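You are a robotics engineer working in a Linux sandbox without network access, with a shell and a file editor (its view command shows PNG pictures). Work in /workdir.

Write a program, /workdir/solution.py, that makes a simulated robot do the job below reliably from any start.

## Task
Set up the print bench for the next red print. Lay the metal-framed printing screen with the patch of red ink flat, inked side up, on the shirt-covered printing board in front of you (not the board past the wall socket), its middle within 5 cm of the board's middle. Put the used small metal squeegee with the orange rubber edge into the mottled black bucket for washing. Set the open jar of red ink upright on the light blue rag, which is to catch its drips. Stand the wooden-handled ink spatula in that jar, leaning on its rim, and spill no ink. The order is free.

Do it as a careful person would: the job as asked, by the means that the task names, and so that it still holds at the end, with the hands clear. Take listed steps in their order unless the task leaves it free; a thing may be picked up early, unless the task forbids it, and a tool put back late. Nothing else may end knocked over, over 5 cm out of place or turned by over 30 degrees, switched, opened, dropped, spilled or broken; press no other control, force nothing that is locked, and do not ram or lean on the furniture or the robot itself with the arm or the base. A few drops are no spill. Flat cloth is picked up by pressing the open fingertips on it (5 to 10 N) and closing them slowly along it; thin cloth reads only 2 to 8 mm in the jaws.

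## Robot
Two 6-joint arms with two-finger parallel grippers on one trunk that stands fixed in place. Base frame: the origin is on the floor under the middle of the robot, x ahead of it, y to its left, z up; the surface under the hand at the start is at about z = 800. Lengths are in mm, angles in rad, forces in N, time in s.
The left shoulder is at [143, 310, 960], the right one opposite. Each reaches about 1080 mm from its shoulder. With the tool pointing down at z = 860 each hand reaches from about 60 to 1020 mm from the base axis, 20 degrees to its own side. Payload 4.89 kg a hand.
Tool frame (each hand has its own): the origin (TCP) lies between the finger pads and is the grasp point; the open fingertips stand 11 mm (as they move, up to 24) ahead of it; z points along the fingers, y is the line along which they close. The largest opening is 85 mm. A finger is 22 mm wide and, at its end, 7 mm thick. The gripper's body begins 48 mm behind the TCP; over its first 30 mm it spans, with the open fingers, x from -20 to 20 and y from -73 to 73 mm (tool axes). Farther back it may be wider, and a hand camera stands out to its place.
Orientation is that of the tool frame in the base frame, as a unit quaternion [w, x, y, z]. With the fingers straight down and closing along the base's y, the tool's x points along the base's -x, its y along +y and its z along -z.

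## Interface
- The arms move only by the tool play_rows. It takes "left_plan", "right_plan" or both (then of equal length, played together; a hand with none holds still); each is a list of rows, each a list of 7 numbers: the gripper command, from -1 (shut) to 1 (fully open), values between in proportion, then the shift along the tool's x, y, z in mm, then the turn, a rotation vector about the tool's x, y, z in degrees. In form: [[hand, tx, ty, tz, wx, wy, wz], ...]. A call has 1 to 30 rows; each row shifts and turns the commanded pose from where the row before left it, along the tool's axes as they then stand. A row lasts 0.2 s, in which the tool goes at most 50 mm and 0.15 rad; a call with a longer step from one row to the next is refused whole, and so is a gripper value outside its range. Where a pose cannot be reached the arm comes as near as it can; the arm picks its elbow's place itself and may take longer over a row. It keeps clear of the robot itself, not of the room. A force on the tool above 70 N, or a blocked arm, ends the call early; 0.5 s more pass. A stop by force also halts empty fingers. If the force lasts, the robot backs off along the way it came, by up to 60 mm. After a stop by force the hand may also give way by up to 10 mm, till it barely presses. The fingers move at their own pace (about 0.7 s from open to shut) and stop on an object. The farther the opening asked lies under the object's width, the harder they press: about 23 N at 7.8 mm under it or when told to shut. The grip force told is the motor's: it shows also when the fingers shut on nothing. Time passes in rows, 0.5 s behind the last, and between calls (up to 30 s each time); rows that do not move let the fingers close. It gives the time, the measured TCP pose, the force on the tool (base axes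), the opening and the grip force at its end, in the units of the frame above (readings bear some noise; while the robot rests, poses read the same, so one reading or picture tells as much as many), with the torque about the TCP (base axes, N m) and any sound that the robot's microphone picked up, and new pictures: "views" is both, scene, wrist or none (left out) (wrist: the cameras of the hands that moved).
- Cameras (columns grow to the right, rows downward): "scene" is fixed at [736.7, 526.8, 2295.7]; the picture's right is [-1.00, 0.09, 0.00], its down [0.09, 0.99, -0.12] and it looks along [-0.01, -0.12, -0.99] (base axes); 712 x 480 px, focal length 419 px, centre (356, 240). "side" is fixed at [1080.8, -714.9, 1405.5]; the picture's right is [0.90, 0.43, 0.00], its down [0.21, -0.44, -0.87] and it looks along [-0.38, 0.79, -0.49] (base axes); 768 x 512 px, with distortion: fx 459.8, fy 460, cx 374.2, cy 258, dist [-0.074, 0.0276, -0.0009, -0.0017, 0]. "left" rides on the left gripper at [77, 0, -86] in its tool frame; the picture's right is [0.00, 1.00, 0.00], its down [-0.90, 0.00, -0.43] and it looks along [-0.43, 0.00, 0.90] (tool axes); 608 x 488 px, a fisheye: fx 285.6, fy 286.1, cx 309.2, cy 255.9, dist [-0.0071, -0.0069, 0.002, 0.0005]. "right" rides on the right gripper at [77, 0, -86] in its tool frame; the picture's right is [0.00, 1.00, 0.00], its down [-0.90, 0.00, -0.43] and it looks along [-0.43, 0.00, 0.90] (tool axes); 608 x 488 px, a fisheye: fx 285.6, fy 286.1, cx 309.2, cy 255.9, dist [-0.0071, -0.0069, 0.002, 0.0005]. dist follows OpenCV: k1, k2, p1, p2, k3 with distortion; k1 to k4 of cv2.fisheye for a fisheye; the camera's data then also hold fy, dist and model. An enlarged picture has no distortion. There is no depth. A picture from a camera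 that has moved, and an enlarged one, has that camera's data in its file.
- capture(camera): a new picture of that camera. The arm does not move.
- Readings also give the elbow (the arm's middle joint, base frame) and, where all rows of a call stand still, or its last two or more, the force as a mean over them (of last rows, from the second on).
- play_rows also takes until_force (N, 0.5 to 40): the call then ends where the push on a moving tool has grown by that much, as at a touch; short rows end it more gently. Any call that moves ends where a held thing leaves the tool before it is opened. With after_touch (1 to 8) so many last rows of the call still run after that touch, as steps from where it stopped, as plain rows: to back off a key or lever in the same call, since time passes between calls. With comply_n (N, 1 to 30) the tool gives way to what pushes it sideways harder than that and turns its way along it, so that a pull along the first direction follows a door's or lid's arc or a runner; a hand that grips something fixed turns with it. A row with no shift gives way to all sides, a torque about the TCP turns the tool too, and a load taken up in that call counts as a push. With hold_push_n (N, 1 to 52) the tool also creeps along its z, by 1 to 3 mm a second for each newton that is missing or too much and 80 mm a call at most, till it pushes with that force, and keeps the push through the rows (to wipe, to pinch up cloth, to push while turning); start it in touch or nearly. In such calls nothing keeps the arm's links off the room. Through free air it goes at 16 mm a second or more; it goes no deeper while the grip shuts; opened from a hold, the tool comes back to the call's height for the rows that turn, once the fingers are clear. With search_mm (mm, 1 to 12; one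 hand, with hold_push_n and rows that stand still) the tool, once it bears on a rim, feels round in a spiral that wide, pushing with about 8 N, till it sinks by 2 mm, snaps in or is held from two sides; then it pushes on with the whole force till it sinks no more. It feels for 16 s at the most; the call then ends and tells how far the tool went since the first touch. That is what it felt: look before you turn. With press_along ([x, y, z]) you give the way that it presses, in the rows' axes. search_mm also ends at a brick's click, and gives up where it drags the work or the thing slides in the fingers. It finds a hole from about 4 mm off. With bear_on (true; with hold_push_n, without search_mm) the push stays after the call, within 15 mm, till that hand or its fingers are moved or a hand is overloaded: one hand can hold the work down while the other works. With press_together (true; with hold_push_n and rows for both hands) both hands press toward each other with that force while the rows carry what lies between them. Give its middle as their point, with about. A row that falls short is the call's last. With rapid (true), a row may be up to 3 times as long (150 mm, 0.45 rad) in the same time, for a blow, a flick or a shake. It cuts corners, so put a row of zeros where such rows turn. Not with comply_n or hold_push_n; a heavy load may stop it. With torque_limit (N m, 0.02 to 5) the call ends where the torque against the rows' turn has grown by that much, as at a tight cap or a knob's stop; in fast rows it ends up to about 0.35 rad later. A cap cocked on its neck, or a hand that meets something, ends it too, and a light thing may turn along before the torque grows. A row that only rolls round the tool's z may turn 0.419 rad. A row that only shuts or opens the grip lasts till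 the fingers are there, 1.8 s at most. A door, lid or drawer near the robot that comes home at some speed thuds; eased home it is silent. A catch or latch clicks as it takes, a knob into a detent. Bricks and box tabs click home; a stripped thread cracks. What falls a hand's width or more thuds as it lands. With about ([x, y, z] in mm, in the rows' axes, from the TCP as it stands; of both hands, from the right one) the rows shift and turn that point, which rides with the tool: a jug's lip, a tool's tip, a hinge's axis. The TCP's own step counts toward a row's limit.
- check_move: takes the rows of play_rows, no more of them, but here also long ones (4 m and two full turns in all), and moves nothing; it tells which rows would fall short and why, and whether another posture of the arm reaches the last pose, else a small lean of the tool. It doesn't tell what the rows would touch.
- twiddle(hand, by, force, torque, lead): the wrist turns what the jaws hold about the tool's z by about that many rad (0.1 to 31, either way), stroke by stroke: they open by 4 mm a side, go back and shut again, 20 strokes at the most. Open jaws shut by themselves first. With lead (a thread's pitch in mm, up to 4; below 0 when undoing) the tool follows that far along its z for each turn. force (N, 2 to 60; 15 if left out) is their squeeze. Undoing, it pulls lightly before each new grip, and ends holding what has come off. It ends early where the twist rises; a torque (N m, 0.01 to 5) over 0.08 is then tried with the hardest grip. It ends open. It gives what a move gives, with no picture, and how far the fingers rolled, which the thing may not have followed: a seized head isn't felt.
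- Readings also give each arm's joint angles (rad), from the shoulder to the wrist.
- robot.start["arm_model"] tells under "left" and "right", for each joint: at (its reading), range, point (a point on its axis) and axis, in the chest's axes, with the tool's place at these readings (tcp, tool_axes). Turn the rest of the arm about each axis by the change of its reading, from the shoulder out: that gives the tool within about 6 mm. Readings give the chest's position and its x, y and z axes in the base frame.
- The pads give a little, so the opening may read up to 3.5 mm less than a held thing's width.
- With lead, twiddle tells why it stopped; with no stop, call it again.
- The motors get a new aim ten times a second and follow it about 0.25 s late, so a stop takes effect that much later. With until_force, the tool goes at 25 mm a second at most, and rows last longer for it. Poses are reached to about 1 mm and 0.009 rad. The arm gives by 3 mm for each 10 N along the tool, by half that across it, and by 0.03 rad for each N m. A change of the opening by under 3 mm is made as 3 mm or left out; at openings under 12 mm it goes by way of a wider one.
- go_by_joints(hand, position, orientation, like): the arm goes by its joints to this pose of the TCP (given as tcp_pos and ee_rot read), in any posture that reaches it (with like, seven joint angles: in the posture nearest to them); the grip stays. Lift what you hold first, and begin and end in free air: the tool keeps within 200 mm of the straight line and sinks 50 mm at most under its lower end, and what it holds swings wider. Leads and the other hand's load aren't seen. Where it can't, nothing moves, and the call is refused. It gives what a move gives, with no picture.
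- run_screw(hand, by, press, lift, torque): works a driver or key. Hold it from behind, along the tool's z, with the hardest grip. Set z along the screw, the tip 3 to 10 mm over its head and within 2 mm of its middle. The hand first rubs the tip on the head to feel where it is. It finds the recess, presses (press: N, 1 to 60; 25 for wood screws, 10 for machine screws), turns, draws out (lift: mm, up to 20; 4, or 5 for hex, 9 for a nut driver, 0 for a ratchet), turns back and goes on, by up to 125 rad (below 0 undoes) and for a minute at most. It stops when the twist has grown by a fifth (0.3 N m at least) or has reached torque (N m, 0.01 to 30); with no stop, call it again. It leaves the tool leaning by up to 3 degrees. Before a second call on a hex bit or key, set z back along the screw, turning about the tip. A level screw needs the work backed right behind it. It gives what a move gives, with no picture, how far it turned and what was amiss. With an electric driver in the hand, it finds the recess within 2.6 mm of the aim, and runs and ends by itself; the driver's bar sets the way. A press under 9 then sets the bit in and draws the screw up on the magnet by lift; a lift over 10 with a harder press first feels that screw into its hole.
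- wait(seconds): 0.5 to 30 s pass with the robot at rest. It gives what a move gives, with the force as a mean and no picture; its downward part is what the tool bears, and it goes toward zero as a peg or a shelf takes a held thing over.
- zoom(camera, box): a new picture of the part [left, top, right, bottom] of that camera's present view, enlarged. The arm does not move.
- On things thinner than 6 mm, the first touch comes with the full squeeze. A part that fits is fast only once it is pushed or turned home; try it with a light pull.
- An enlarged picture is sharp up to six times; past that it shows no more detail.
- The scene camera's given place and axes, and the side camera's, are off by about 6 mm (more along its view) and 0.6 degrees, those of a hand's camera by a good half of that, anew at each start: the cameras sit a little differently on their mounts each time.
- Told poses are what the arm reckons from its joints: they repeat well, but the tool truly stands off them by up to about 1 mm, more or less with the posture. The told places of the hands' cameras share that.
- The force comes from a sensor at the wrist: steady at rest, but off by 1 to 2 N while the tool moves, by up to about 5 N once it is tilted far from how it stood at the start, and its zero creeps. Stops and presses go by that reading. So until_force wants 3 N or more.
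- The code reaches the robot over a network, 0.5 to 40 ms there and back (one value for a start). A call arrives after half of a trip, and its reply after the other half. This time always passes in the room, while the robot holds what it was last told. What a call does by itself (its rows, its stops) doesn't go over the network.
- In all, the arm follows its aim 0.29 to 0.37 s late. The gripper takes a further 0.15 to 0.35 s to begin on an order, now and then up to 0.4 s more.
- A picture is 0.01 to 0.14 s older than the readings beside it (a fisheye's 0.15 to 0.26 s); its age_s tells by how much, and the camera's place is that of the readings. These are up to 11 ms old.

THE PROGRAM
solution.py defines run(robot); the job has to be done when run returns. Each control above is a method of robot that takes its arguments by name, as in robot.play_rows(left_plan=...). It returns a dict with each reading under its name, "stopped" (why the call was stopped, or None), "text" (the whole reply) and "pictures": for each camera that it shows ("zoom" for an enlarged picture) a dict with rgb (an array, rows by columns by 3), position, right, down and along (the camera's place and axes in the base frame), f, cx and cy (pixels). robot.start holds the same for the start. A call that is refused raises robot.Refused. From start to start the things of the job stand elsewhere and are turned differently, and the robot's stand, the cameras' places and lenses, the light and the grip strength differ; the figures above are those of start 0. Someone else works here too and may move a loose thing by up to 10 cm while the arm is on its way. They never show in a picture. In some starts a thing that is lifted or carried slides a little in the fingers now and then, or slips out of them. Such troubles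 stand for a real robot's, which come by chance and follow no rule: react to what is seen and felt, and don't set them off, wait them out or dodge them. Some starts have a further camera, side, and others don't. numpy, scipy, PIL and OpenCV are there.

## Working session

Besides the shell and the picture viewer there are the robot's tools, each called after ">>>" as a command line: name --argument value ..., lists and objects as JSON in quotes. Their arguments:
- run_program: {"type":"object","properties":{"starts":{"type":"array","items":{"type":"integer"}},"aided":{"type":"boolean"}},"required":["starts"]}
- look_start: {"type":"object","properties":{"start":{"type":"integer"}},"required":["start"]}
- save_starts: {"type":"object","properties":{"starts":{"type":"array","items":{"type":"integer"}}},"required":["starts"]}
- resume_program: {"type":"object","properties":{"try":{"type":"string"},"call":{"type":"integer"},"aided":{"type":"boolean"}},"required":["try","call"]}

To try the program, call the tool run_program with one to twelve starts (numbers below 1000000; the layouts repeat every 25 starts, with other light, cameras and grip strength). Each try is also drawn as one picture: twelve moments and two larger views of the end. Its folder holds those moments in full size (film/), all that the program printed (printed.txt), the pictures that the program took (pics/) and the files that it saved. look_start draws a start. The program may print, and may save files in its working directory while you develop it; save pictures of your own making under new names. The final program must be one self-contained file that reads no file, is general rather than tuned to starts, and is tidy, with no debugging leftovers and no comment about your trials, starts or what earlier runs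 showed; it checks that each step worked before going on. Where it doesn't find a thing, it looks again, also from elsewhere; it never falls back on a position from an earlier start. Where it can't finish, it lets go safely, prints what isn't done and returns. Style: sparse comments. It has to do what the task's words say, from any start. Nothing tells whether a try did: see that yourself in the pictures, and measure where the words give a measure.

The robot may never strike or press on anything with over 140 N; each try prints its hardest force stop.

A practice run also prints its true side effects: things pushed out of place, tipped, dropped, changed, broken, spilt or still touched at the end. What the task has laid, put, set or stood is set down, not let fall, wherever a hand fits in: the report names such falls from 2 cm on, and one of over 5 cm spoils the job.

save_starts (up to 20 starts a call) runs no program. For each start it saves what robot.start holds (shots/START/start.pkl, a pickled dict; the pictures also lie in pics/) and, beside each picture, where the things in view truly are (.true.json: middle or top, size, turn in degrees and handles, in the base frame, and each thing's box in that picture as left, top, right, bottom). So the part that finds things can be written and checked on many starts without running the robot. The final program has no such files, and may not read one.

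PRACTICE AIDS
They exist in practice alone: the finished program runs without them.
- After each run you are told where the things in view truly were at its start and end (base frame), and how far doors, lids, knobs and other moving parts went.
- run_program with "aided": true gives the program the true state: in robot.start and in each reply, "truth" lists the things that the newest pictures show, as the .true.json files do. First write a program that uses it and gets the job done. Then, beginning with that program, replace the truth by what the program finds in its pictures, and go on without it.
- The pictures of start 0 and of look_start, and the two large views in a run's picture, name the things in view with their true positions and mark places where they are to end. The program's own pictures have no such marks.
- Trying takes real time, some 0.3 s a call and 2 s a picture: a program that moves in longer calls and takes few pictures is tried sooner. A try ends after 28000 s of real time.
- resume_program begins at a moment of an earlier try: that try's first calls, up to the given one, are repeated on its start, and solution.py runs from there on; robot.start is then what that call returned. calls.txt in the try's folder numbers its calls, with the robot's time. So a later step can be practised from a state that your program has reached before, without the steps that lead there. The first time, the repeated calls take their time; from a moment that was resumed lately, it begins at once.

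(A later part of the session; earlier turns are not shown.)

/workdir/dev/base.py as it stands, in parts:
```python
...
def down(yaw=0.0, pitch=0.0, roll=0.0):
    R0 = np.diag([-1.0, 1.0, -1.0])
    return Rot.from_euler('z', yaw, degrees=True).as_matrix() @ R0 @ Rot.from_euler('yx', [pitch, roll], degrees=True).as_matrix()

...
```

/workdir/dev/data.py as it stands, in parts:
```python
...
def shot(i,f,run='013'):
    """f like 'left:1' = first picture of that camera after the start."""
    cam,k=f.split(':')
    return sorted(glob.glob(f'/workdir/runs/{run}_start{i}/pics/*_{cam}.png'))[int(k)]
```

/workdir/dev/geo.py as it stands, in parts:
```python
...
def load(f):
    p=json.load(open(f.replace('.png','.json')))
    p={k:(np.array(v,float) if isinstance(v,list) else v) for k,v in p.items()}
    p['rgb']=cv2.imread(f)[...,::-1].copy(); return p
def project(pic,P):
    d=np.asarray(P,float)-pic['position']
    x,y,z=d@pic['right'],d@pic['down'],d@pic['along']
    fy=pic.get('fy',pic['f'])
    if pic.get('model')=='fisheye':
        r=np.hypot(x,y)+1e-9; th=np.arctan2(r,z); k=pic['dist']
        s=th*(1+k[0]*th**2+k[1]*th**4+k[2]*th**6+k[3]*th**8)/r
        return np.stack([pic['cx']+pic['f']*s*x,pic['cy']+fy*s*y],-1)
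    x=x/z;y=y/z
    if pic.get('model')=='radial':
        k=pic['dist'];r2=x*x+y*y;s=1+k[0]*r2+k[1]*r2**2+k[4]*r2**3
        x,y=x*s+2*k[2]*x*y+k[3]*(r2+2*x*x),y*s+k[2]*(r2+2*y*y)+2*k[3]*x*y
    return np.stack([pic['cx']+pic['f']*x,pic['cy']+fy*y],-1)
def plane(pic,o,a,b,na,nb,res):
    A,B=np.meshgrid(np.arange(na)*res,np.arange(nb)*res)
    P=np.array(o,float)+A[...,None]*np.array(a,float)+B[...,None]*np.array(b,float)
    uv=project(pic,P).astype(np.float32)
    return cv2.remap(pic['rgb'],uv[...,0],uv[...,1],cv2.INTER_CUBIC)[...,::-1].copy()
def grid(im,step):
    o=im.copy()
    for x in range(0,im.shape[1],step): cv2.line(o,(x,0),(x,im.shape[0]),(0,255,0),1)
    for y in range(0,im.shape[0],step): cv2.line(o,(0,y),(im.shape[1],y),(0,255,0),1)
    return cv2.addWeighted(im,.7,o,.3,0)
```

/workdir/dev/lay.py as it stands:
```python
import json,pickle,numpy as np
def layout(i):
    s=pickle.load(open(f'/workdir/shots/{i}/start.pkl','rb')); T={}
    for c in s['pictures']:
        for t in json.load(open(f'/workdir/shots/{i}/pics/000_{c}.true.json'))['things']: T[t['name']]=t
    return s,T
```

View /workdir/dev/m1.png

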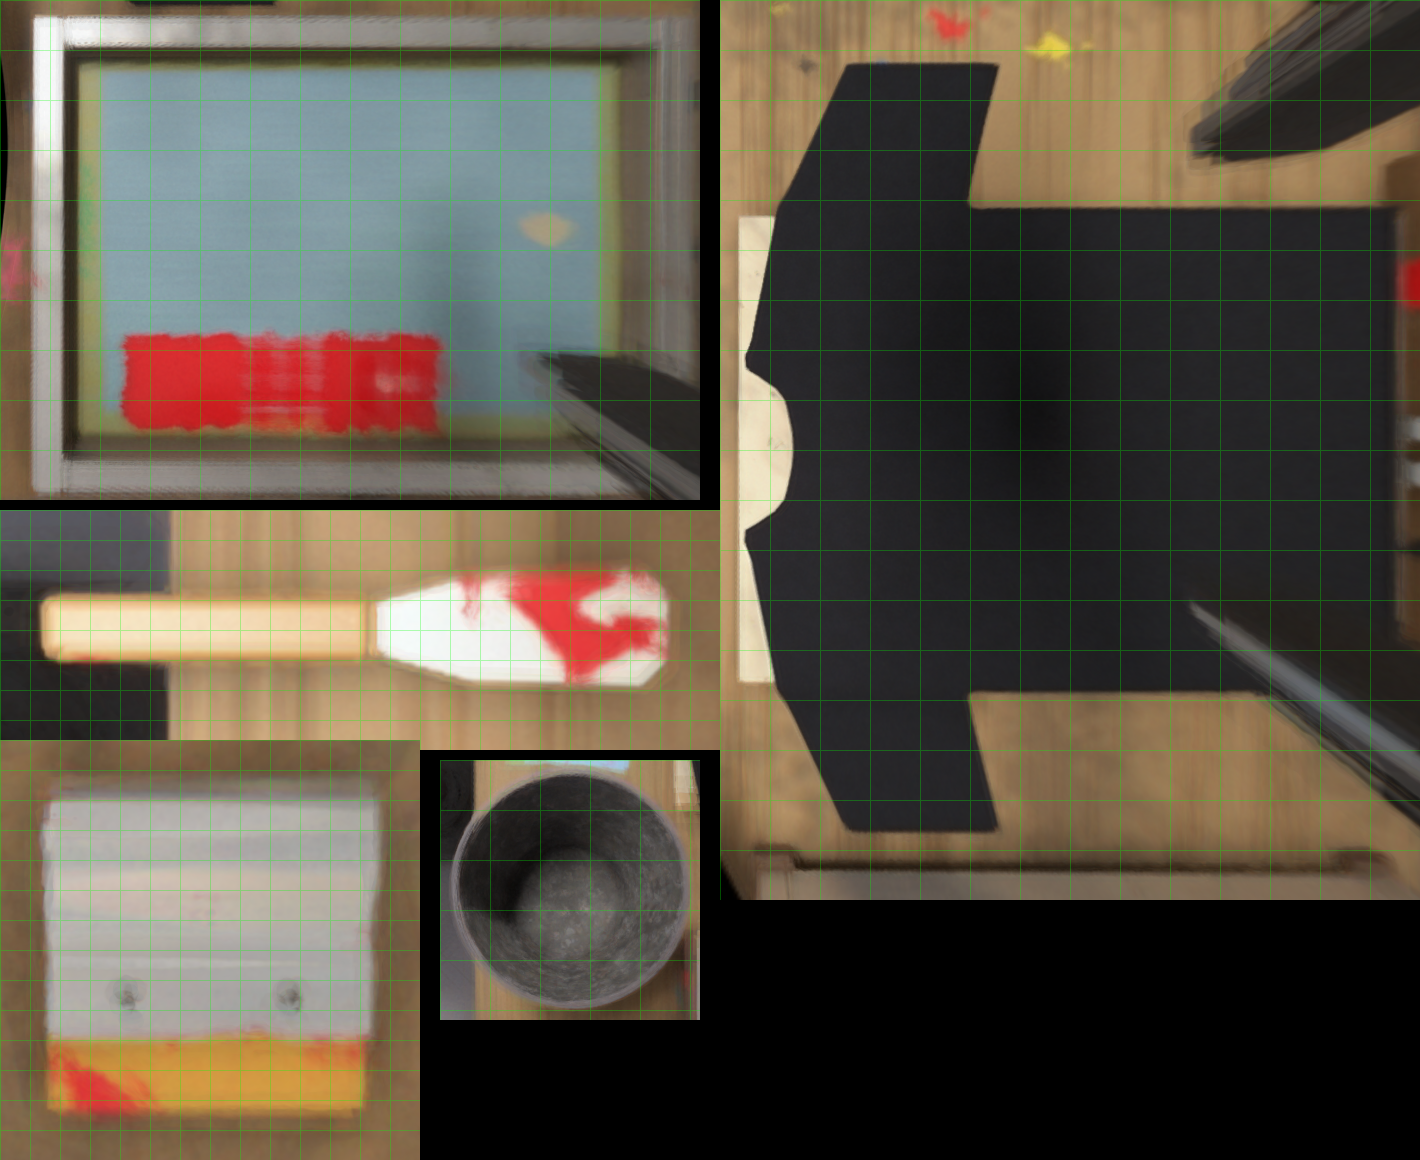

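```bash
mkdir -p /workdir/src; cd /workdir; cat > src/see.py <<'EOF'
"""Sets up the print bench: squeegee into the bucket, jar onto the rag, screen onto the board, spatula into the jar."""
from collections import namedtuple

import cv2
import numpy as np
from scipy.spatial.transform import Rotation

BENCH = 800.0
UP = np.array([0.0, 0.0, 1.0])


def heading(degrees):
    return np.array([np.cos(np.radians(degrees)), np.sin(np.radians(degrees)), 0.0])


def turn(axis, degrees):
    return Rotation.from_rotvec(np.radians(degrees) * np.asarray(axis, float)).as_matrix()


def wrap(degrees, period=360.0):
    return (degrees + period / 2) % period - period / 2


class Spot(namedtuple("Spot", "x y yaw score", defaults=(0.0, 0.0))):
    """Where a thing lies on the bench, and how well its template fits there."""

    def at(self, along=0.0, across=0.0, z=0.0):
        return np.array([self.x, self.y, z]) + along * heading(self.yaw) + across * heading(self.yaw + 90)

    def gap(self, other):
        return float(np.hypot(self.x - other.x, self.y - other.y))


# ---------------------------------------------------------------- seeing

COLOURS = ("wood", "grey", "dark", "blue", "red", "orange", "mesh", "blade", "pale", "mottled")


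def ramp(value, zero, one):
    return np.clip((value - zero) / (one - zero), 0, 1)


def colour_maps(rgb):
    """How much each pixel has each colour, with the bench's wood as the white balance."""
    logs = np.log(cv2.GaussianBlur(rgb.astype(np.float32), (0, 0), 0.8) + 6)
    u, v, light = logs[..., 0] - logs[..., 1], logs[..., 1] - logs[..., 2], logs.mean(2)
    woody = (u > 0.1) & (u < 0.45) & (v > 0.17) & (v < 0.6) & (light > 3.6)
    if woody.sum() < 500:
        woody[:] = True
    u, v, light = (channel - np.median(channel[woody]) for channel in (u, v, light))
    plain = ramp(abs(u + 0.2), 0.2, 0.08) * ramp(abs(v + 0.3), 0.22, 0.1)
    dark = ramp(light, -0.4, -0.8) * ramp(u, 0.3, 0.0) * ramp(v, -0.05, -0.2)
    blue = ramp(u, -0.2, -0.36) * ramp(v, -0.1, -0.25) * ramp(light, -0.6, -0.3)
    red = ramp(u, 0.2, 0.7)
    grey = plain * ramp(light, -0.9, -0.5)
    speckle = abs(light - cv2.medianBlur(light, 5)) + abs(light - cv2.GaussianBlur(light, (0, 0), 3))
    return {
        "wood": ramp(abs(u), 0.2, 0.07) * ramp(abs(v), 0.22, 0.07),
        "grey": grey,
        "dark": dark,
        "blue": blue,
        "red": red,
        "orange": np.maximum(ramp(v, 0.08, 0.32), red),
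        "mesh": np.maximum(blue, red),
        "blade": np.maximum(ramp(v, -0.1, -0.24) * ramp(light, -0.9, -0.5) * (1 - blue), red),
        "pale": ramp(light - cv2.GaussianBlur(light, (0, 0), 8), -0.05, 0.15) * ramp(abs(u + 0.05), 0.35, 0.2),
        "mottled": plain * ramp(cv2.GaussianBlur(light, (0, 0), 2), 0.35, 0.1)
        * ramp(cv2.medianBlur(speckle, 5), 0.01, 0.04),
    }


class View:
    """A picture as evidence for (+1) and against (-1) each colour; 0 where nothing can be seen."""

    def __init__(self, picture):
        self.camera = picture
        self.origin = np.array(picture["position"], np.float32)
        self.axes = np.array([picture[key] for key in ("right", "down", "along")], np.float32).T
        self.height, self.width = picture["rgb"].shape[:2]
        maps = colour_maps(picture["rgb"])
        visible = np.ones((self.height, self.width), np.uint8)
        if picture.get("model") == "fisheye":
            rows, columns = np.indices(visible.shape)
            fingers = (maps["dark"] > 0.5) & (rows > picture["cy"] + 0.12 * picture["f"])
            visible[cv2.dilate(fingers.astype(np.uint8), np.ones((9, 9), np.uint8)) > 0] = 0
            visible[np.hypot(rows - picture["cy"], columns - picture["cx"]) > 1.02 * picture["f"]] = 0
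        self.evidence = np.vstack([(2 * maps[name] - 1) * visible for name in COLOURS]).astype(np.float32)

    def project(self, points):
        camera = self.camera
        x, y, z = np.moveaxis((points.astype(np.float32) - self.origin) @ self.axes, -1, 0)
        radius = np.hypot(x, y) + 1e-6
        k = camera.get("dist") if camera.get("dist") is not None else [0.0] * 4
        if camera.get("model") == "fisheye":
            angle = np.arctan2(radius, z)
            bent = angle * (1 + angle ** 2 * (k[0] + angle ** 2 * (k[1] + angle ** 2 * (k[2] + angle ** 2 * k[3]))))
        else:
            slope = np.minimum(radius / np.maximum(z, 1e-3), 3)
            bent = slope * (1 + slope ** 2 * (k[0] + slope ** 2 * k[1]))
        return (camera["cx"] + camera["f"] * bent * x / radius,
                camera["cy"] + camera.get("fy", camera["f"]) * bent * y / radius)

    def sample(self, points, colours):
        """Evidence at points (rows by columns by 3) for colours given by their index."""
        column, row = self.project(points)
        inside = (row >= 0) & (row <= self.height - 1) & (column >= 0) & (column <= self.width - 1)
        row = np.clip(row, 0, self.height - 1) + self.height * colours
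        column = np.clip(column, 0, self.width - 1)
        return inside * cv2.remap(self.evidence, column.astype(np.float32), row.astype(np.float32), cv2.INTER_LINEAR)


def box(x0, x1, y0, y1):
    return [(x0, y0), (x1, y0), (x1, y1), (x0, y1)]


def circle(radius):
    return [radius * heading(angle)[:2] for angle in range(0, 360, 15)]


def mirrored(half):
    return half + [(x, -y) for x, y in reversed(half)]


def band(outline, z, insets, spacing):
    """Points along a counter-clockwise outline, set in (or, below zero, out) by each of insets."""
    corners = np.array(outline, float)
    points = []
    for a, b in zip(corners, np.roll(corners, -1, 0)):
        length = np.linalg.norm(b - a)
        inward = np.array([a[1] - b[1], b[0] - a[0]]) / length
        count = max(1, round(length / spacing))
        points += [(*(a + (b - a) * (i + 0.5) / count + inset * inward), z) for i in range(count) for inset in insets]
    return points


class Template:
    """Points of a thing with the colour that each should (weight above zero) or should not have."""

    def __init__(self, parts, radius, step, yaws, enough):
        self.points = np.array([point for points, _, _ in parts for point in points])
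        self.colours = np.array([COLOURS.index(colour) for points, colour, _ in parts for _ in points])
        self.weights = np.array([weight / len(points) for points, _, weight in parts for _ in points])
        self.weights /= abs(self.weights).sum()
        self.radius, self.step, self.yaws, self.enough = radius, step, list(yaws), enough

    def scores(self, view, centres, yaw):
        shifts = np.column_stack([centres, np.zeros(len(centres))])
        return view.sample(shifts[:, None] + self.points @ turn(UP, yaw).T, self.colours) @ self.weights

    def polish(self, view, spot):
        around = np.array([(i, j) for i in range(-2, 3) for j in range(-2, 3)])
        for step in self.step * np.array([0.5, 0.5, 0.25, 0.25, 0.1, 0.1, 0.04]):
            centres = spot[:2] + step * around
            swings = np.degrees(step / self.radius) * np.array([0, -1, 1, -2, 2] if len(self.yaws) > 1 else [0])
            for yaw in spot.yaw + swings:
                scores = self.scores(view, centres, yaw)
                if scores.max() > spot.score:
                    spot = Spot(*centres[scores.argmax()], wrap(yaw), float(scores.max()))
        return spot

    def best(self, view, area):
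        x0, x1, y0, y1 = area
        centres = np.mgrid[x0:x1 + 1:self.step, y0:y1 + 1:self.step].reshape(2, -1).T
        rough = []
        for yaw in self.yaws:
            scores = self.scores(view, centres, yaw)
            rough.append(Spot(*centres[scores.argmax()], yaw, float(scores.max())))
        rough.sort(key=lambda spot: -spot.score)
        return max((self.polish(view, spot) for spot in rough[:3]), key=lambda spot: spot.score)

    def find(self, view, area):
        spot = self.best(view, area)
        return spot if spot.score >= self.enough else None


def around(spot, reach):
    return spot.x - reach, spot.x + reach, spot.y - reach, spot.y + reach


SHIRT_OUTLINE = mirrored([(-277, -10), (-287, -55), (-325, -88), (-292, -240), (-222, -388), (-70, -388),
                          (-100, -242), (318, -242)])
BLADE_OUTLINE = mirrored([(5, -9), (35, -18), (95, -19), (103, -11)])
MESH_OUTLINE = box(-248, 247, -181, 165)

SHIRT = Template([(band(SHIRT_OUTLINE, 808, (4, 12, 30), 70), "dark", 1),
                  (band(SHIRT_OUTLINE, 808, (-4, -12, -30), 70), "dark", -1)],
                 radius=350, step=25, yaws=(-6, 0, 6), enough=0.45)
SCREEN = Template([(band(MESH_OUTLINE, 815, (3, 9, 30), 60), "mesh", 2),
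                   (band(MESH_OUTLINE, 815, (-3, -9, -30), 60), "mesh", -2),
                   (band(box(-226, 88, 84, 180), 815, (15,), 40), "red", 1),
                   (band(box(-316, 304, -225, 225), 842, (4, 26), 60), "grey", 1)],
                  radius=280, step=25, yaws=range(-30, 31, 6), enough=0.4)
SQUEEGEE = Template([(band(box(-54, 54, -54, 29), 818, (2, 7, 22), 22), "grey", 2),
                     (band(box(-54, 54, 29, 55), 811, (3, 9), 22), "orange", 2),
                     (band(box(-54, 54, -54, 55), 814, (-2, -7), 22), "grey", -1),
                     (band(box(-54, 54, -54, 55), 811, (-3, -8), 22), "orange", -1)],
                    radius=60, step=10, yaws=range(0, 360, 15), enough=0.55)
BUCKET = Template([(band(circle(115), 961, (25, 50, 80), 30), "mottled", 2),
                   (band(circle(115), 961, (3, 9), 30), "wood", -1),
                   (band(circle(115), 961, (-3, -9), 30), "wood", 1),
                   (band(circle(115), 961, (-18,), 30), "mottled", -1)],
                  radius=115, step=12, yaws=(0,), enough=0.3)
JAR = Template([(band(circle(55), 885, (2, 6, 14), 15), "red", 1),
                (band(circle(55), 885, (-2, -6, -14), 15), "red", -1)],
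               radius=55, step=10, yaws=(0,), enough=0.45)
RAG = Template([(band(box(-95, 95, -95, 95), 803, (4, 12, 24), 32), "blue", 1),
                (band(box(-95, 95, -95, 95), 803, (-4, -12, -24), 32), "blue", -1)],
               radius=110, step=14, yaws=range(-45, 45, 15), enough=0.35)
SPATULA = Template([(band(BLADE_OUTLINE, 805, (2, 7), 14), "blade", 2),
                    (band(BLADE_OUTLINE, 805, (-2, -7), 14), "blade", -2),
                    (band(box(-103, 3, -11, 11), 815, (3, 8), 14), "pale", 1),
                    (band(box(-103, 3, -11, 11), 812, (-4,), 14), "pale", -1)],
                   radius=70, step=8, yaws=range(0, 360, 10), enough=0.5)
EOF
cat > dev/tsee.py <<'EOF'
import sys,time; sys.path.insert(0,'/workdir/dev'); sys.path.insert(0,'/workdir/src')
import see; from see import *
from geo import load; from lay import layout; from data import shot
N={'SHIRT':('left platen','right:4',90,360),'SCREEN':('inking screen','left:3',90,360),'SQUEEGEE':('small squeegee','left:1',0,360),'BUCKET':('small bucket','left:2',0,0),'JAR':('red ink jar','right:2',0,0),'RAG':('wiping rag','right:3',5,90),'SPATULA':('ink spatula','right:1',0,360)}
mode=sys.argv[1]; names=sys.argv[2:] or N
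for k in names:
    n,f,dy,per=N[k]; E=[]; t0=time.time(); bad=[]
    for i in (range(40) if mode=='start' else range(25,37)):
        t=layout(i)[1].get(n) or layout((i+25)%50)[1][n]; p=t.get('centre',t.get('top'))
        v=View(load({'wrist':lambda:shot(i,f),'scene':lambda:shot(i,'scene:1'),'start':lambda:f'/workdir/shots/{i}/pics/000_scene.png'}[mode]()))
        area=around(Spot(p[0]+13,p[1]-7),130) if mode=='wrist' else (700,1200,-400,1100) if k in('SHIRT','SCREEN') else (230,750,-550,1100)
        s=getattr(see,k).best(v,area)
        e=[s.x-p[0],s.y-p[1],wrap(s.yaw-t.get('yaw',0)-dy,per) if per else 0,s.score]
        if np.hypot(*e[:2])>45 or abs(e[2])>15: bad.append((i,np.round(e,2).tolist()))
        else: E.append(e)
    E=np.array(E); print(k,'mean',E.mean(0).round(2),'sd',E.std(0).round(2),'max',abs(E).max(0).round(1)[:3],'score',np.sort(E[:,3])[:4].round(2),'t %.1f'%((time.time()-t0)/(len(E)+len(bad))),'BAD',bad)
EOF
python dev/tsee.py wrist; python dev/tsee.py scene
```

```text
SHIRT mean [ 1.12 -2.27 -0.26  0.66] sd [3.02 2.97 0.34 0.02] max [5.5 8.2 0.7] score [0.61 0.63 0.63 0.63] t 0.1 BAD []
SCREEN mean [ 0.33  0.56 -0.24  0.77] sd [3.89 3.4  0.33 0.03] max [9.  6.8 1. ] score [0.72 0.73 0.74 0.74] t 0.1 BAD []
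SQUEEGEE mean [1.83 0.68 0.02 0.85] sd [2.98 3.72 1.16 0.04] max [8.4 8.6 2.3] score [0.78 0.8  0.81 0.82] t 0.1 BAD []
BUCKET mean [4.99 2.8  0.   0.66] sd [2.92 3.93 0.   0.04] max [10.1  9.5  0. ] score [0.59 0.62 0.62 0.63] t 0.0 BAD []
JAR mean [ 0.14 -0.12  0.    0.91] sd [1.95 1.76 0.   0.07] max [4.1 2.6 0. ] score [0.78 0.84 0.85 0.86] t 0.0 BAD []
RAG mean [-0.92  0.18 -0.32  0.91] sd [2.02 2.37 0.29 0.08] max [4.2 4.4 0.6] score [0.72 0.78 0.8  0.93] t 0.1 BAD []
SPATULA mean [-0.68 -0.71  0.08  0.87] sd [2.29 1.67 0.35 0.02] max [4.7 3.8 0.7] score [0.83 0.85 0.86 0.86] t 0.2 BAD []
SHIRT mean [-5.17 -2.94  0.26  0.88] sd [8.72 9.14 0.49 0.05] max [15.8 19.8  0.9] score [0.78 0.82 0.86 0.86] t 0.1 BAD []
SCREEN mean [-6.83 -0.67  0.09  0.8 ] sd [8.37 9.4  0.35 0.04] max [15.8 19.   0.8] score [0.67 0.77 0.78 0.8 ] t 0.2 BAD []
SQUEEGEE mean [-6.4  -2.11  0.47  0.59] sd [ 9.24 11.79  1.47  0.06] max [19.3 23.   2.6] score [0.52 0.52 0.56 0.56] t 1.1 BAD []
BUCKET mean [11.2  -3.39  0.    0.61] sd [9.6  6.65 0.   0.04] max [31.8 14.5  0. ] score [0.54 0.56 0.57 0.57] t 0.1 BAD []
JAR mean [-6.02 -7.32  0.    0.78] sd [9.   9.34 0.   0.08] max [15.5 22.   0. ] score [0.56 0.72 0.75 0.8 ] t 0.1 BAD [(25, [393.6, 895.6, 0.0, 0.45]), (31, [313.4, 848.6, 0.0, 0.45])]
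RAG mean [-5.15 -4.93 -0.43  0.93] sd [8.66 8.9  0.42 0.01] max [15.3 20.1  1.3] score [0.92 0.92 0.92 0.93] t 0.2 BAD []
SPATULA mean [-7.15 -8.2   0.57  0.71] sd [9.56 9.5  0.75 0.07] max [17.  24.   2.3] score [0.58 0.61 0.66 0.67] t 2.0 BAD [(36, [331.0, 1104.8, -0.92, 0.55])]
```

```bash
cd /workdir; python - <<'EOF'
s=open('src/see.py').read()
s=s.replace('''SQUEEGEE = Template(''','''CORNER = Template([(band([(300, 0), (0, 0), (0, -300)], BENCH, (2, 6, 14), 25, closed=False), "wood", 1),
                   (band([(300, 0), (0, 0), (0, -300)], BENCH, (-2, -6, -14), 25, closed=False), "wood", -1)],
                  radius=300, step=10, yaws=(0,), enough=0.3)
SQUEEGEE = Template(''')
s=s.replace("def band(outline, z, insets, spacing):","def band(outline, z, insets, spacing, closed=True):")
s=s.replace("for a, b in zip(corners, np.roll(corners, -1, 0)):","for a, b in zip(corners if closed else corners[:-1], np.roll(corners, -1, 0)):")
open('src/see.py','w').write(s)
EOF
cat > src/move.py <<'EOF'


# ---------------------------------------------------------------- moving

MOUNT = {"left": np.array([60.0, 420.0, 960.0]), "right": np.array([60.0, -420.0, 960.0])}
PARK = {"left": (480, 470, 1220), "right": (430, -430, 1220)}
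FLIP = np.diag([-1.0, 1.0, -1.0])
FINGERTIP = 24.0
CRUISE = 1030.0
LONGEST_REACH = 802.0
SHORTEST_REACH = 200.0


class Trouble(Exception):
    pass


def pose(point, yaw=0.0, pitch=0.0, roll=0.0):
    """A tool pose. With all angles zero the fingers point down and close along the base's y."""
    return np.array([*point, yaw, pitch, roll], float)


def axes(tool):
    return Rotation.from_euler("ZYX", [tool[3], tool[4], -tool[5]], degrees=True).as_matrix() @ FLIP


def pose_of(point, matrix, near_yaw):
    yaw, pitch, roll = Rotation.from_matrix(matrix @ FLIP).as_euler("ZYX", degrees=True)
    return pose(point, near_yaw + wrap(yaw - near_yaw), pitch, -roll)


def shifted(tool, shift):
    return tool + pose(shift)


def backed(tool, distance):
    return shifted(tool, -distance * axes(tool)[:, 2])


def between(a, b, count):
    return [a + (b - a) * (i + 1) / count for i in range(count)]


def row_count(a, b, step):
    return int(max(1, np.ceil(np.linalg.norm((b - a)[:3]) / step), np.ceil(abs(b - a)[3:].sum() / 7.5)))


def links(hand, tool):
    """The arm as capsules (end, end, radius), and the distance from its shoulder to its wrist."""
    side = 1 if hand == "left" else -1
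    mount, frame, tcp = MOUNT[hand], axes(tool), tool[:3]
    wrist = tcp - 242 * frame[:, 2]
    x, y, _ = wrist - mount
    azimuth = np.degrees(np.arctan2(y, x) + side * np.arcsin(min(1, 133.5 / np.hypot(x, y))))
    ahead, inward = heading(azimuth), heading(azimuth - 90 * side)
    spur = np.cross(frame[:, 2], heading(azimuth + 90))
    spur /= np.linalg.norm(spur)
    end = wrist - 100 * spur - 133.5 * inward
    reach = np.linalg.norm(end - mount)
    lift = np.arctan2((end - mount)[2], (end - mount) @ ahead)
    lift += np.arccos(np.clip((425 ** 2 + reach ** 2 - 392 ** 2) / (2 * 425 * reach), -1, 1))
    elbow = mount + 425 * (np.cos(lift) * ahead + np.sin(lift) * UP)
    return [(mount + 138 * inward, elbow + 138 * inward, 52), (elbow + 27 * inward, elbow + 147 * inward, 57),
            (elbow + 7 * inward, end + 7 * inward, 40), (end - 13 * inward, end + 127 * inward, 42),
            (wrist - 110 * spur, wrist + 10 * spur, 42), (wrist - 20 * frame[:, 2], tcp - 95 * frame[:, 2], 42),
            (tcp + frame @ (0, -50, -68), tcp + frame @ (0, 50, -68), 23),
            (tcp + frame @ (77, -12, -95), tcp + frame @ (77, 12, -95), 24)], reach


def reach_of(hand, tool):
    return links(hand, tool)[1]


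class Arms:
    def __init__(self, robot):
        self.robot = robot
        self.state = robot.start
        self.yaw = {hand: 0.0 for hand in MOUNT}
        self.opening = {hand: 85.0 for hand in MOUNT}

    def pose(self, hand):
        w, x, y, z = self.state[hand + "_ee_rot"]
        return pose_of(self.state[hand + "_tcp_pos"], Rotation.from_quat([x, y, z, w]).as_matrix(), self.yaw[hand])

    def width(self, hand):
        return self.state[hand + "_width"]

    def holds(self, hand, least, most):
        return least <= self.width(hand) <= most and self.state[hand + "_grasp_force"] > 5

    def rows(self, hand, poses):
        rows = []
        for a, b in zip(poses, poses[1:]):
            swing = Rotation.from_matrix(axes(a).T @ axes(b)).as_rotvec(degrees=True)
            row = (self.opening[hand] / 42.5 - 1, *(axes(a).T @ (b - a)[:3]), *swing)
            rows.append([float(value) for value in row])
        return rows

    def play(self, paths, step=45, rest=0, views="none", **options):
        """Takes each hand through its waypoints, all in step. False if the move was stopped."""
        poses = {hand: [self.pose(hand)] for hand in paths}
        for goals in zip(*paths.values()):
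            count = max(row_count(poses[hand][-1], goal, step) for hand, goal in zip(paths, goals))
            for hand, goal in zip(paths, goals):
                poses[hand] += between(poses[hand][-1], goal, count)
        for hand in paths:
            poses[hand] += poses[hand][-1:] * rest
        total = min(len(track) for track in poses.values()) - 1
        calls = -(-total // 30)
        for call in range(calls):
            first, last = total * call // calls, total * (call + 1) // calls
            plans = {hand + "_plan": self.rows(hand, poses[hand][first:last + 1]) for hand in paths}
            self.state = self.robot.play_rows(**plans, views=views if last == total else "none", **options)
            for hand in paths:
                self.yaw[hand] = poses[hand][last][3]
            if self.state["stopped"]:
                return False
        return True

    def move(self, hand, *waypoints, **options):
        return self.play({hand: waypoints}, **options)

    def go(self, hand, *waypoints, **options):
        """A move through free air, which has to arrive."""
        self.move(hand, *waypoints, **options)
        if np.linalg.norm((self.pose(hand) - waypoints[-1])[:3]) > 8:
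            raise Trouble(f"the {hand} hand did not get to {waypoints[-1][:3].round()}: {self.state['stopped']}")

    def travel(self, hand, goal, **options):
        """Goes up, across above everything on the bench, and down."""
        here = self.pose(hand)
        path = [shifted(tool, UP * max(0, CRUISE - tool[2])) for tool in (here, goal)]
        if np.linalg.norm((goal - here)[:2]) < 45:
            path = []
        self.go(hand, *path, goal, **options)

    def park(self, hand):
        if np.linalg.norm(self.pose(hand) - pose(PARK[hand])) > 5:
            self.opening[hand] = 85.0
            self.travel(hand, pose(PARK[hand]))

    def grip(self, opening, *hands):
        for hand in hands:
            self.opening[hand] = opening
        self.play({hand: [] for hand in hands}, rest=4)

    def lower(self, depth, *hands, force=4):
        """Feels downward. True if something was met."""
        return not self.play({hand: [shifted(self.pose(hand), -depth * UP)] for hand in hands},
                             step=2, until_force=force)

    def can_go(self, hand, path):
        poses = [self.pose(hand)]
        for goal in path:
            poses += between(poses[-1], goal, 3)
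        return "every row" in self.robot.check_move(**{hand + "_plan": self.rows(hand, poses)})["text"]

    def look(self, hand, viewpoint):
        self.travel(hand, viewpoint, rest=2)
        return self.picture(hand)

    def picture(self, camera):
        return View(self.robot.capture(camera=camera)["pictures"][camera])
EOF
cat > /tmp/t.py <<'EOF'
import sys; sys.path.insert(0,'/workdir/dev')
exec(open('/workdir/src/see.py').read()+open('/workdir/src/move.py').read())
from lay import layout; from geo import load; from data import shot
E=[]
for i in range(25,37):
    c=layout(i)[1]['left platen']['top']; s=CORNER.best(View(load(shot(i,'left:1'))),around(Spot(c[0]-600,c[1]+880),60)); E.append((s.x-c[0],s.y-c[1],s.score))
print(np.round(E,1).T)
print(reach_of('left',pose([965.6,527,879.7])), axes(pose([0,0,0],90,0,60)).round(2), axes(pose([0,0,0],0,-30,0)).round(2))
def clr(tool,wall):
    caps,r=links('left',tool); d=[wall-max(a[1],b[1])-rad for a,b,rad in caps]
    return int(np.argmin(d)),int(min(d)),int(r)
for c in ((878,-110),(878,-10),(878,90),(928,40),(978,40),(978,140)):
    edge=c[0]-613; wall=c[1]+900
    for gap in (80,95,120):
        y=wall-gap
        print(c,gap,[clr(pose(p,90,0,r),wall) for p,r in (((edge+23,y,842),0),((edge+23,y,1030),0),((edge,y,930),30),((edge-67,y,840),60),((edge-24,y,815),60),((edge-24,y,875),60),((edge+110,y,1010),20))])
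EOF
python /tmp/t.py
```

```text
[[-6.231e+02 -6.227e+02 -6.196e+02 -6.246e+02 -6.200e+02 -6.239e+02
  -6.221e+02 -6.260e+02 -6.200e+02 -6.254e+02 -6.290e+02 -6.250e+02]
 [ 9.121e+02  9.100e+02  9.106e+02  9.065e+02  9.094e+02  9.044e+02
   9.015e+02  9.029e+02  9.050e+02  9.169e+02  9.096e+02  9.160e+02]
 [ 8.000e-01  9.000e-01  7.000e-01  9.000e-01  8.000e-01  9.000e-01
   7.000e-01  8.000e-01  9.000e-01  7.000e-01  9.000e-01  9.000e-01]]
818.2115451041306 [[-0.   -0.5   0.87]
 [-1.    0.   -0.  ]
 [ 0.   -0.87 -0.5 ]] [[-0.87  0.    0.5 ]
 [ 0.    1.    0.  ]
 [-0.5   0.   -0.87]]
(878, -110) 80 [(4, 28, 273), (4, 28, 396), (4, 28, 255), (4, 32, 214), (4, 31, 191), (4, 31, 213), (4, 28, 363)]
(878, -110) 95 [(4, 43, 262), (4, 43, 388), (4, 43, 245), (4, 48, 201), (4, 47, 177), (4, 47, 201), (4, 43, 354)]
(878, -110) 120 [(4, 68, 244), (4, 68, 376), (4, 68, 230), (4, 73, 179), (4, 72, 153), (4, 72, 181), (4, 68, 341)]
(878, -10) 80 [(4, 28, 354), (4, 28, 455), (4, 28, 333), (4, 31, 305), (4, 30, 287), (4, 30, 300), (4, 28, 428)]
(878, -10) 95 [(4, 43, 341), (4, 43, 445), (4, 43, 320), (4, 46, 291), (4, 45, 273), (4, 45, 287), (4, 43, 418)]
(878, -10) 120 [(4, 68, 320), (4, 68, 429), (4, 68, 300), (4, 71, 268), (4, 70, 249), (4, 70, 264), (4, 68, 401)]
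(878, 90) 80 [(4, 28, 441), (4, 28, 526), (4, 28, 421), (4, 30, 399), (4, 29, 386), (4, 29, 394), (4, 28, 504)]
(878, 90) 95 [(4, 43, 428), (4, 43, 514), (4, 43, 408), (4, 45, 385), (4, 44, 371), (4, 44, 380), (4, 43, 492)]
(878, 90) 120 [(4, 68, 405), (4, 68, 496), (4, 68, 385), (4, 70, 361), (4, 70, 346), (4, 70, 356), (4, 68, 473)]
(928, 40) 80 [(4, 28, 421), (4, 28, 509), (4, 28, 384), (4, 29, 338), (4, 29, 328), (4, 29, 337), (4, 28, 485)]
(928, 40) 95 [(4, 43, 409), (4, 43, 499), (4, 43, 371), (4, 45, 323), (4, 44, 313), (4, 44, 322), (4, 43, 474)]
(928, 40) 120 [(4, 68, 388), (4, 68, 482), (4, 68, 349), (4, 70, 299), (4, 69, 288), (4, 69, 298), (4, 68, 456)]
(978, 40) 80 [(4, 28, 449), (4, 28, 533), (4, 28, 397), (4, 29, 330), (4, 28, 328), (4, 28, 333), (4, 28, 509)]
(978, 40) 95 [(4, 43, 437), (4, 43, 523), (4, 43, 384), (4, 44, 315), (4, 43, 312), (4, 43, 318), (4, 43, 498)]
(978, 40) 120 [(4, 68, 418), (4, 68, 507), (4, 68, 363), (4, 69, 290), (4, 68, 287), (4, 68, 293), (4, 69, 481)]
(978, 140) 80 [(4, 28, 532), (4, 28, 604), (4, 28, 487), (4, 28, 430), (4, 28, 430), (4, 28, 433), (4, 28, 584)]
(978, 140) 95 [(4, 43, 519), (4, 43, 593), (4, 43, 473), (4, 43, 415), (4, 43, 414), (4, 43, 418), (4, 43, 572)]
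(978, 140) 120 [(4, 68, 498), (4, 68, 574), (4, 68, 450), (4, 68, 390), (4, 68, 389), (4, 68, 393), (4, 68, 553)]
```

```bash
cd /workdir; grep -v '^STOP' runs/008_start0/printed.txt | cut -c1-170 | grep -v '^[0-9]' | head -40; ls runs/008_start0/pics | grep left.png; python - <<'EOF'
import sys; sys.path.insert(0,'/workdir/dev')
from geo import *; import glob
fs=sorted(glob.glob('/workdir/runs/008_start0/pics/*_left.png'))
p=load(fs[2]); print(fs[2],p['position'])
a=grid(plane(p,[240,800,800],[1,0,0],[0,1,0],500,500,.5),40)
b=cv2.imread(fs[3]); o=np.zeros((500,1110,3),np.uint8); o[:,:500]=a; o[:488,502:]=b
cv2.imwrite('/workdir/dev/m1.png',o)
EOF
```

```text
touch t 6.9 left [370.5, 887.2, 842.1] z-axis [ 0.004  0.26  -0.966] F [-0.6, -0.7, 0.2] T [0.09, -0.09, 0.0] w 0.0 g 17.6 q [-1.183, 0.36, 0.0, 2.108, 2.716, 1.665, -1.1
dragged t 9.8 left [452.5, 897.5, 842.3] z-axis [-0.004  0.266 -0.964] F [-3.5, -1.7, 6.7] T [0.04, -0.11, -0.01] w 0.0 g 17.8 q [-1.047, 0.466, 0.0, 1.929, 2.627, 1.709,
time: 9.8
left_tcp_pos: [452.5, 897.5, 842.3]
left_ee_rot: [-0.002, -0.002, 0.991, 0.134]
left_wrist_force: [-3.5, -1.7, 6.7]
left_wrist_torque: [0.04, -0.11, -0.01]
left_width: 0.0
left_grasp_force: 17.8
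left_joint angles: [-1.047, 0.466, 0.0, 1.929, 2.627, 1.709, -1.061]
left_elbow: [162.1, 581.8,
    small squeegee [454.0, 907.0, 810.0] 149.0 4 [794.0, 825.0]
touch t 16.6 left [452.3, 903.8, 834.9] z-axis [ 0.004  0.    -1.   ] F [-0.7, 0.3, 0.3] T [-0.03, -0.1, 0.0] w 70.3 g 0.1 q [-1.108, 0.513, 0.0, 1.761, 2.274, 1.567, -0.
turned t 19.4 left [452.8, 904.6, 836.0] z-axis [ 0.011  0.006 -1.   ] F [0.5, -0.4, 9.7] T [0.09, -0.49, -0.06] w 65.3 g 3.7 q [-1.108, 0.511, 0.0, 1.763, 2.285, 1.564, 
    small squeegee [451.0, 915.0, 810.0] 166.0 4 [794.0, 825.0]
dragged t 22.3 left [370.4, 903.0, 834.9] z-axis [-0.007  0.004 -1.   ] F [1.3, 0.1, 6.7] T [0.14, -0.22, -0.01] w 71.3 g 2.6 q [-1.232, 0.424, 0.0, 1.908, 2.334, 1.578, 
    small squeegee [371.0, 914.0, 810.0] 165.0 4 [794.0, 825.0]
touch t 26.9 left [360.1, 903.3, 842.8] z-axis [-0.016 -0.004 -1.   ] F [-0.5, 0.0, 0.4] T [0.0, -0.05, 0.01] w 20.4 g 0.1 q [-1.246, 0.405, 0.0, 1.909, 2.306, 1.585, 0.3
dragged t 28.8 left [326.4, 904.4, 842.5] z-axis [-0.008  0.003 -1.   ] F [2.5, 0.8, 7.2] T [0.09, -0.22, 0.0] w 20.9 g 1.7 q [-1.309, 0.372, 0.0, 1.965, 2.339, 1.58, 0.2
    small squeegee [339.0, 915.0, 810.0] 165.0 4 [794.0, 825.0]
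    small squeegee [339.0, 915.0, 810.0] 165.0 4 [794.0, 825.0]
pre t 33.7 left [248.5, 911.1, 839.9] z-axis [ 0.867 -0.004 -0.499] F [1.7, 1.1, -0.3] T [-0.1, 0.09, -0.09] w 60.5 g 0.0 q [-1.89, 0.445, 0.0, 2.152, 2.093, 0.606, -0.58
in t 36.3 left [290.0, 910.9, 814.9] z-axis [ 0.866  0.004 -0.5  ] F [0.9, 1.9, -0.4] T [-0.16, 0.0, -0.21] w 60.5 g 0.1 q [-1.806, 0.525, 0.0, 2.18, 2.327, 0.567, -0.436
shut t 38.2 left [288.0, 911.6, 816.6] z-axis [ 0.87   0.005 -0.493] F [-5.5, -1.1, 4.5] T [0.14, -0.12, -0.18] w 32.4 g 22.9 q [-1.812, 0.524, 0.0, 2.178, 2.309, 0.562, 
    small squeegee [338.0, 916.0, 812.0] 165.0 1 [799.0, 824.0]
up t 39.3 left [290.0, 911.3, 835.8] z-axis [ 0.868 -0.002 -0.497] F [0.3, 0.3, 3.3] T [0.01, -0.45, -0.15] w 25.7 g 22.6 q [-1.806, 0.475, 0.0, 2.169, 2.255, 0.567, -0.4
    small squeegee [343.0, 917.0, 822.0] 165.0 10 [799.0, 846.0]
up t 40.4 left [291.0, 911.4, 855.7] z-axis [ 0.867  0.    -0.499] F [2.4, 0.8, 2.0] T [0.0, -0.42, -0.16] w 19.7 g 22.4 q [-1.803, 0.424, 0.0, 2.166, 2.208, 0.565, -0.44
    small squeegee [344.0, 917.0, 833.0] 165.0 21 [798.0, 868.0]
up t 41.5 left [291.1, 911.8, 874.9] z-axis [ 0.858 -0.    -0.513] F [1.6, 1.4, -2.2] T [-0.13, 0.06, -0.13] w 16.1 g 23.0 q [-1.799, 0.375, 0.0, 2.155, 2.164, 0.581, -0.
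    small squeegee [341.0, 918.0, 845.0] 165.0 30 [801.0, 889.0]
up t 42.6 left [291.2, 911.8, 895.4] z-axis [ 0.865 -0.005 -0.501] F [1.1, 1.5, -1.6] T [-0.13, 0.09, -0.17] w 16.1 g 23.2 q [-1.803, 0.333, 0.0, 2.14, 2.087, 0.571, -0.4
    small squeegee [341.0, 918.0, 866.0] 164.0 30 [823.0, 910.0]
hang t 46.0 left [398.5, 915.2, 1079.6] z-axis [ 0.004  0.007 -1.   ] F [-1.0, -0.4, -2.1] T [0.03, -0.13, -0.01] w 16.1 g 22.5 q [-1.197, 0.223, 0.0, 1.484, 1.716, 1.569
    small squeegee [399.0, 921.0, 1020.0] 91.0 90 [952.0, 1087.0]
over t 47.6 left [392.2, 745.9, 1080.8] z-axis [-0.003 -0.    -1.   ] F [-0.6, 0.2, 0.0] T [-0.02, -0.07, 0.0] w 0.0 g 18.5 q [-1.068, -0.096, 0.0, 1.822, 1.724, 1.573, 0
    small squeegee [394.0, 777.0, 855.0] -1.0 91 [800.0, 910.0]
low t 56.2 left [388.7, 638.9, 920.1] z-axis [-0.001 -0.001 -1.   ] F [-0.4, -0.3, 0.0] T [0.05, -0.05, 0.01] w 0.0 g 18.2 q [-0.934, -0.124, 0.0, 2.288, 2.161, 1.571, 0.
touch t 62.0 left [389.2, 639.2, 859.1] z-axis [-0.001 -0.001 -1.   ] F [-0.1, -0.1, 0.2] T [0.0, -0.01, 0.01] w 0.0 g 18.4 q [-0.934, 0.005, 0.0, 2.374, 2.377, 1.571, 0.
    small squeegee [394.0, 777.0, 855.0] -47.0 90 [800.0, 910.0]
000_left.png
006_left.png
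019_left.png
027_left.png
035_left.png
037_left.png
040_left.png
043_left.png
/workdir/runs/008_start0/pics/019_left.png [ 328.1  827.8 1025.3]
```

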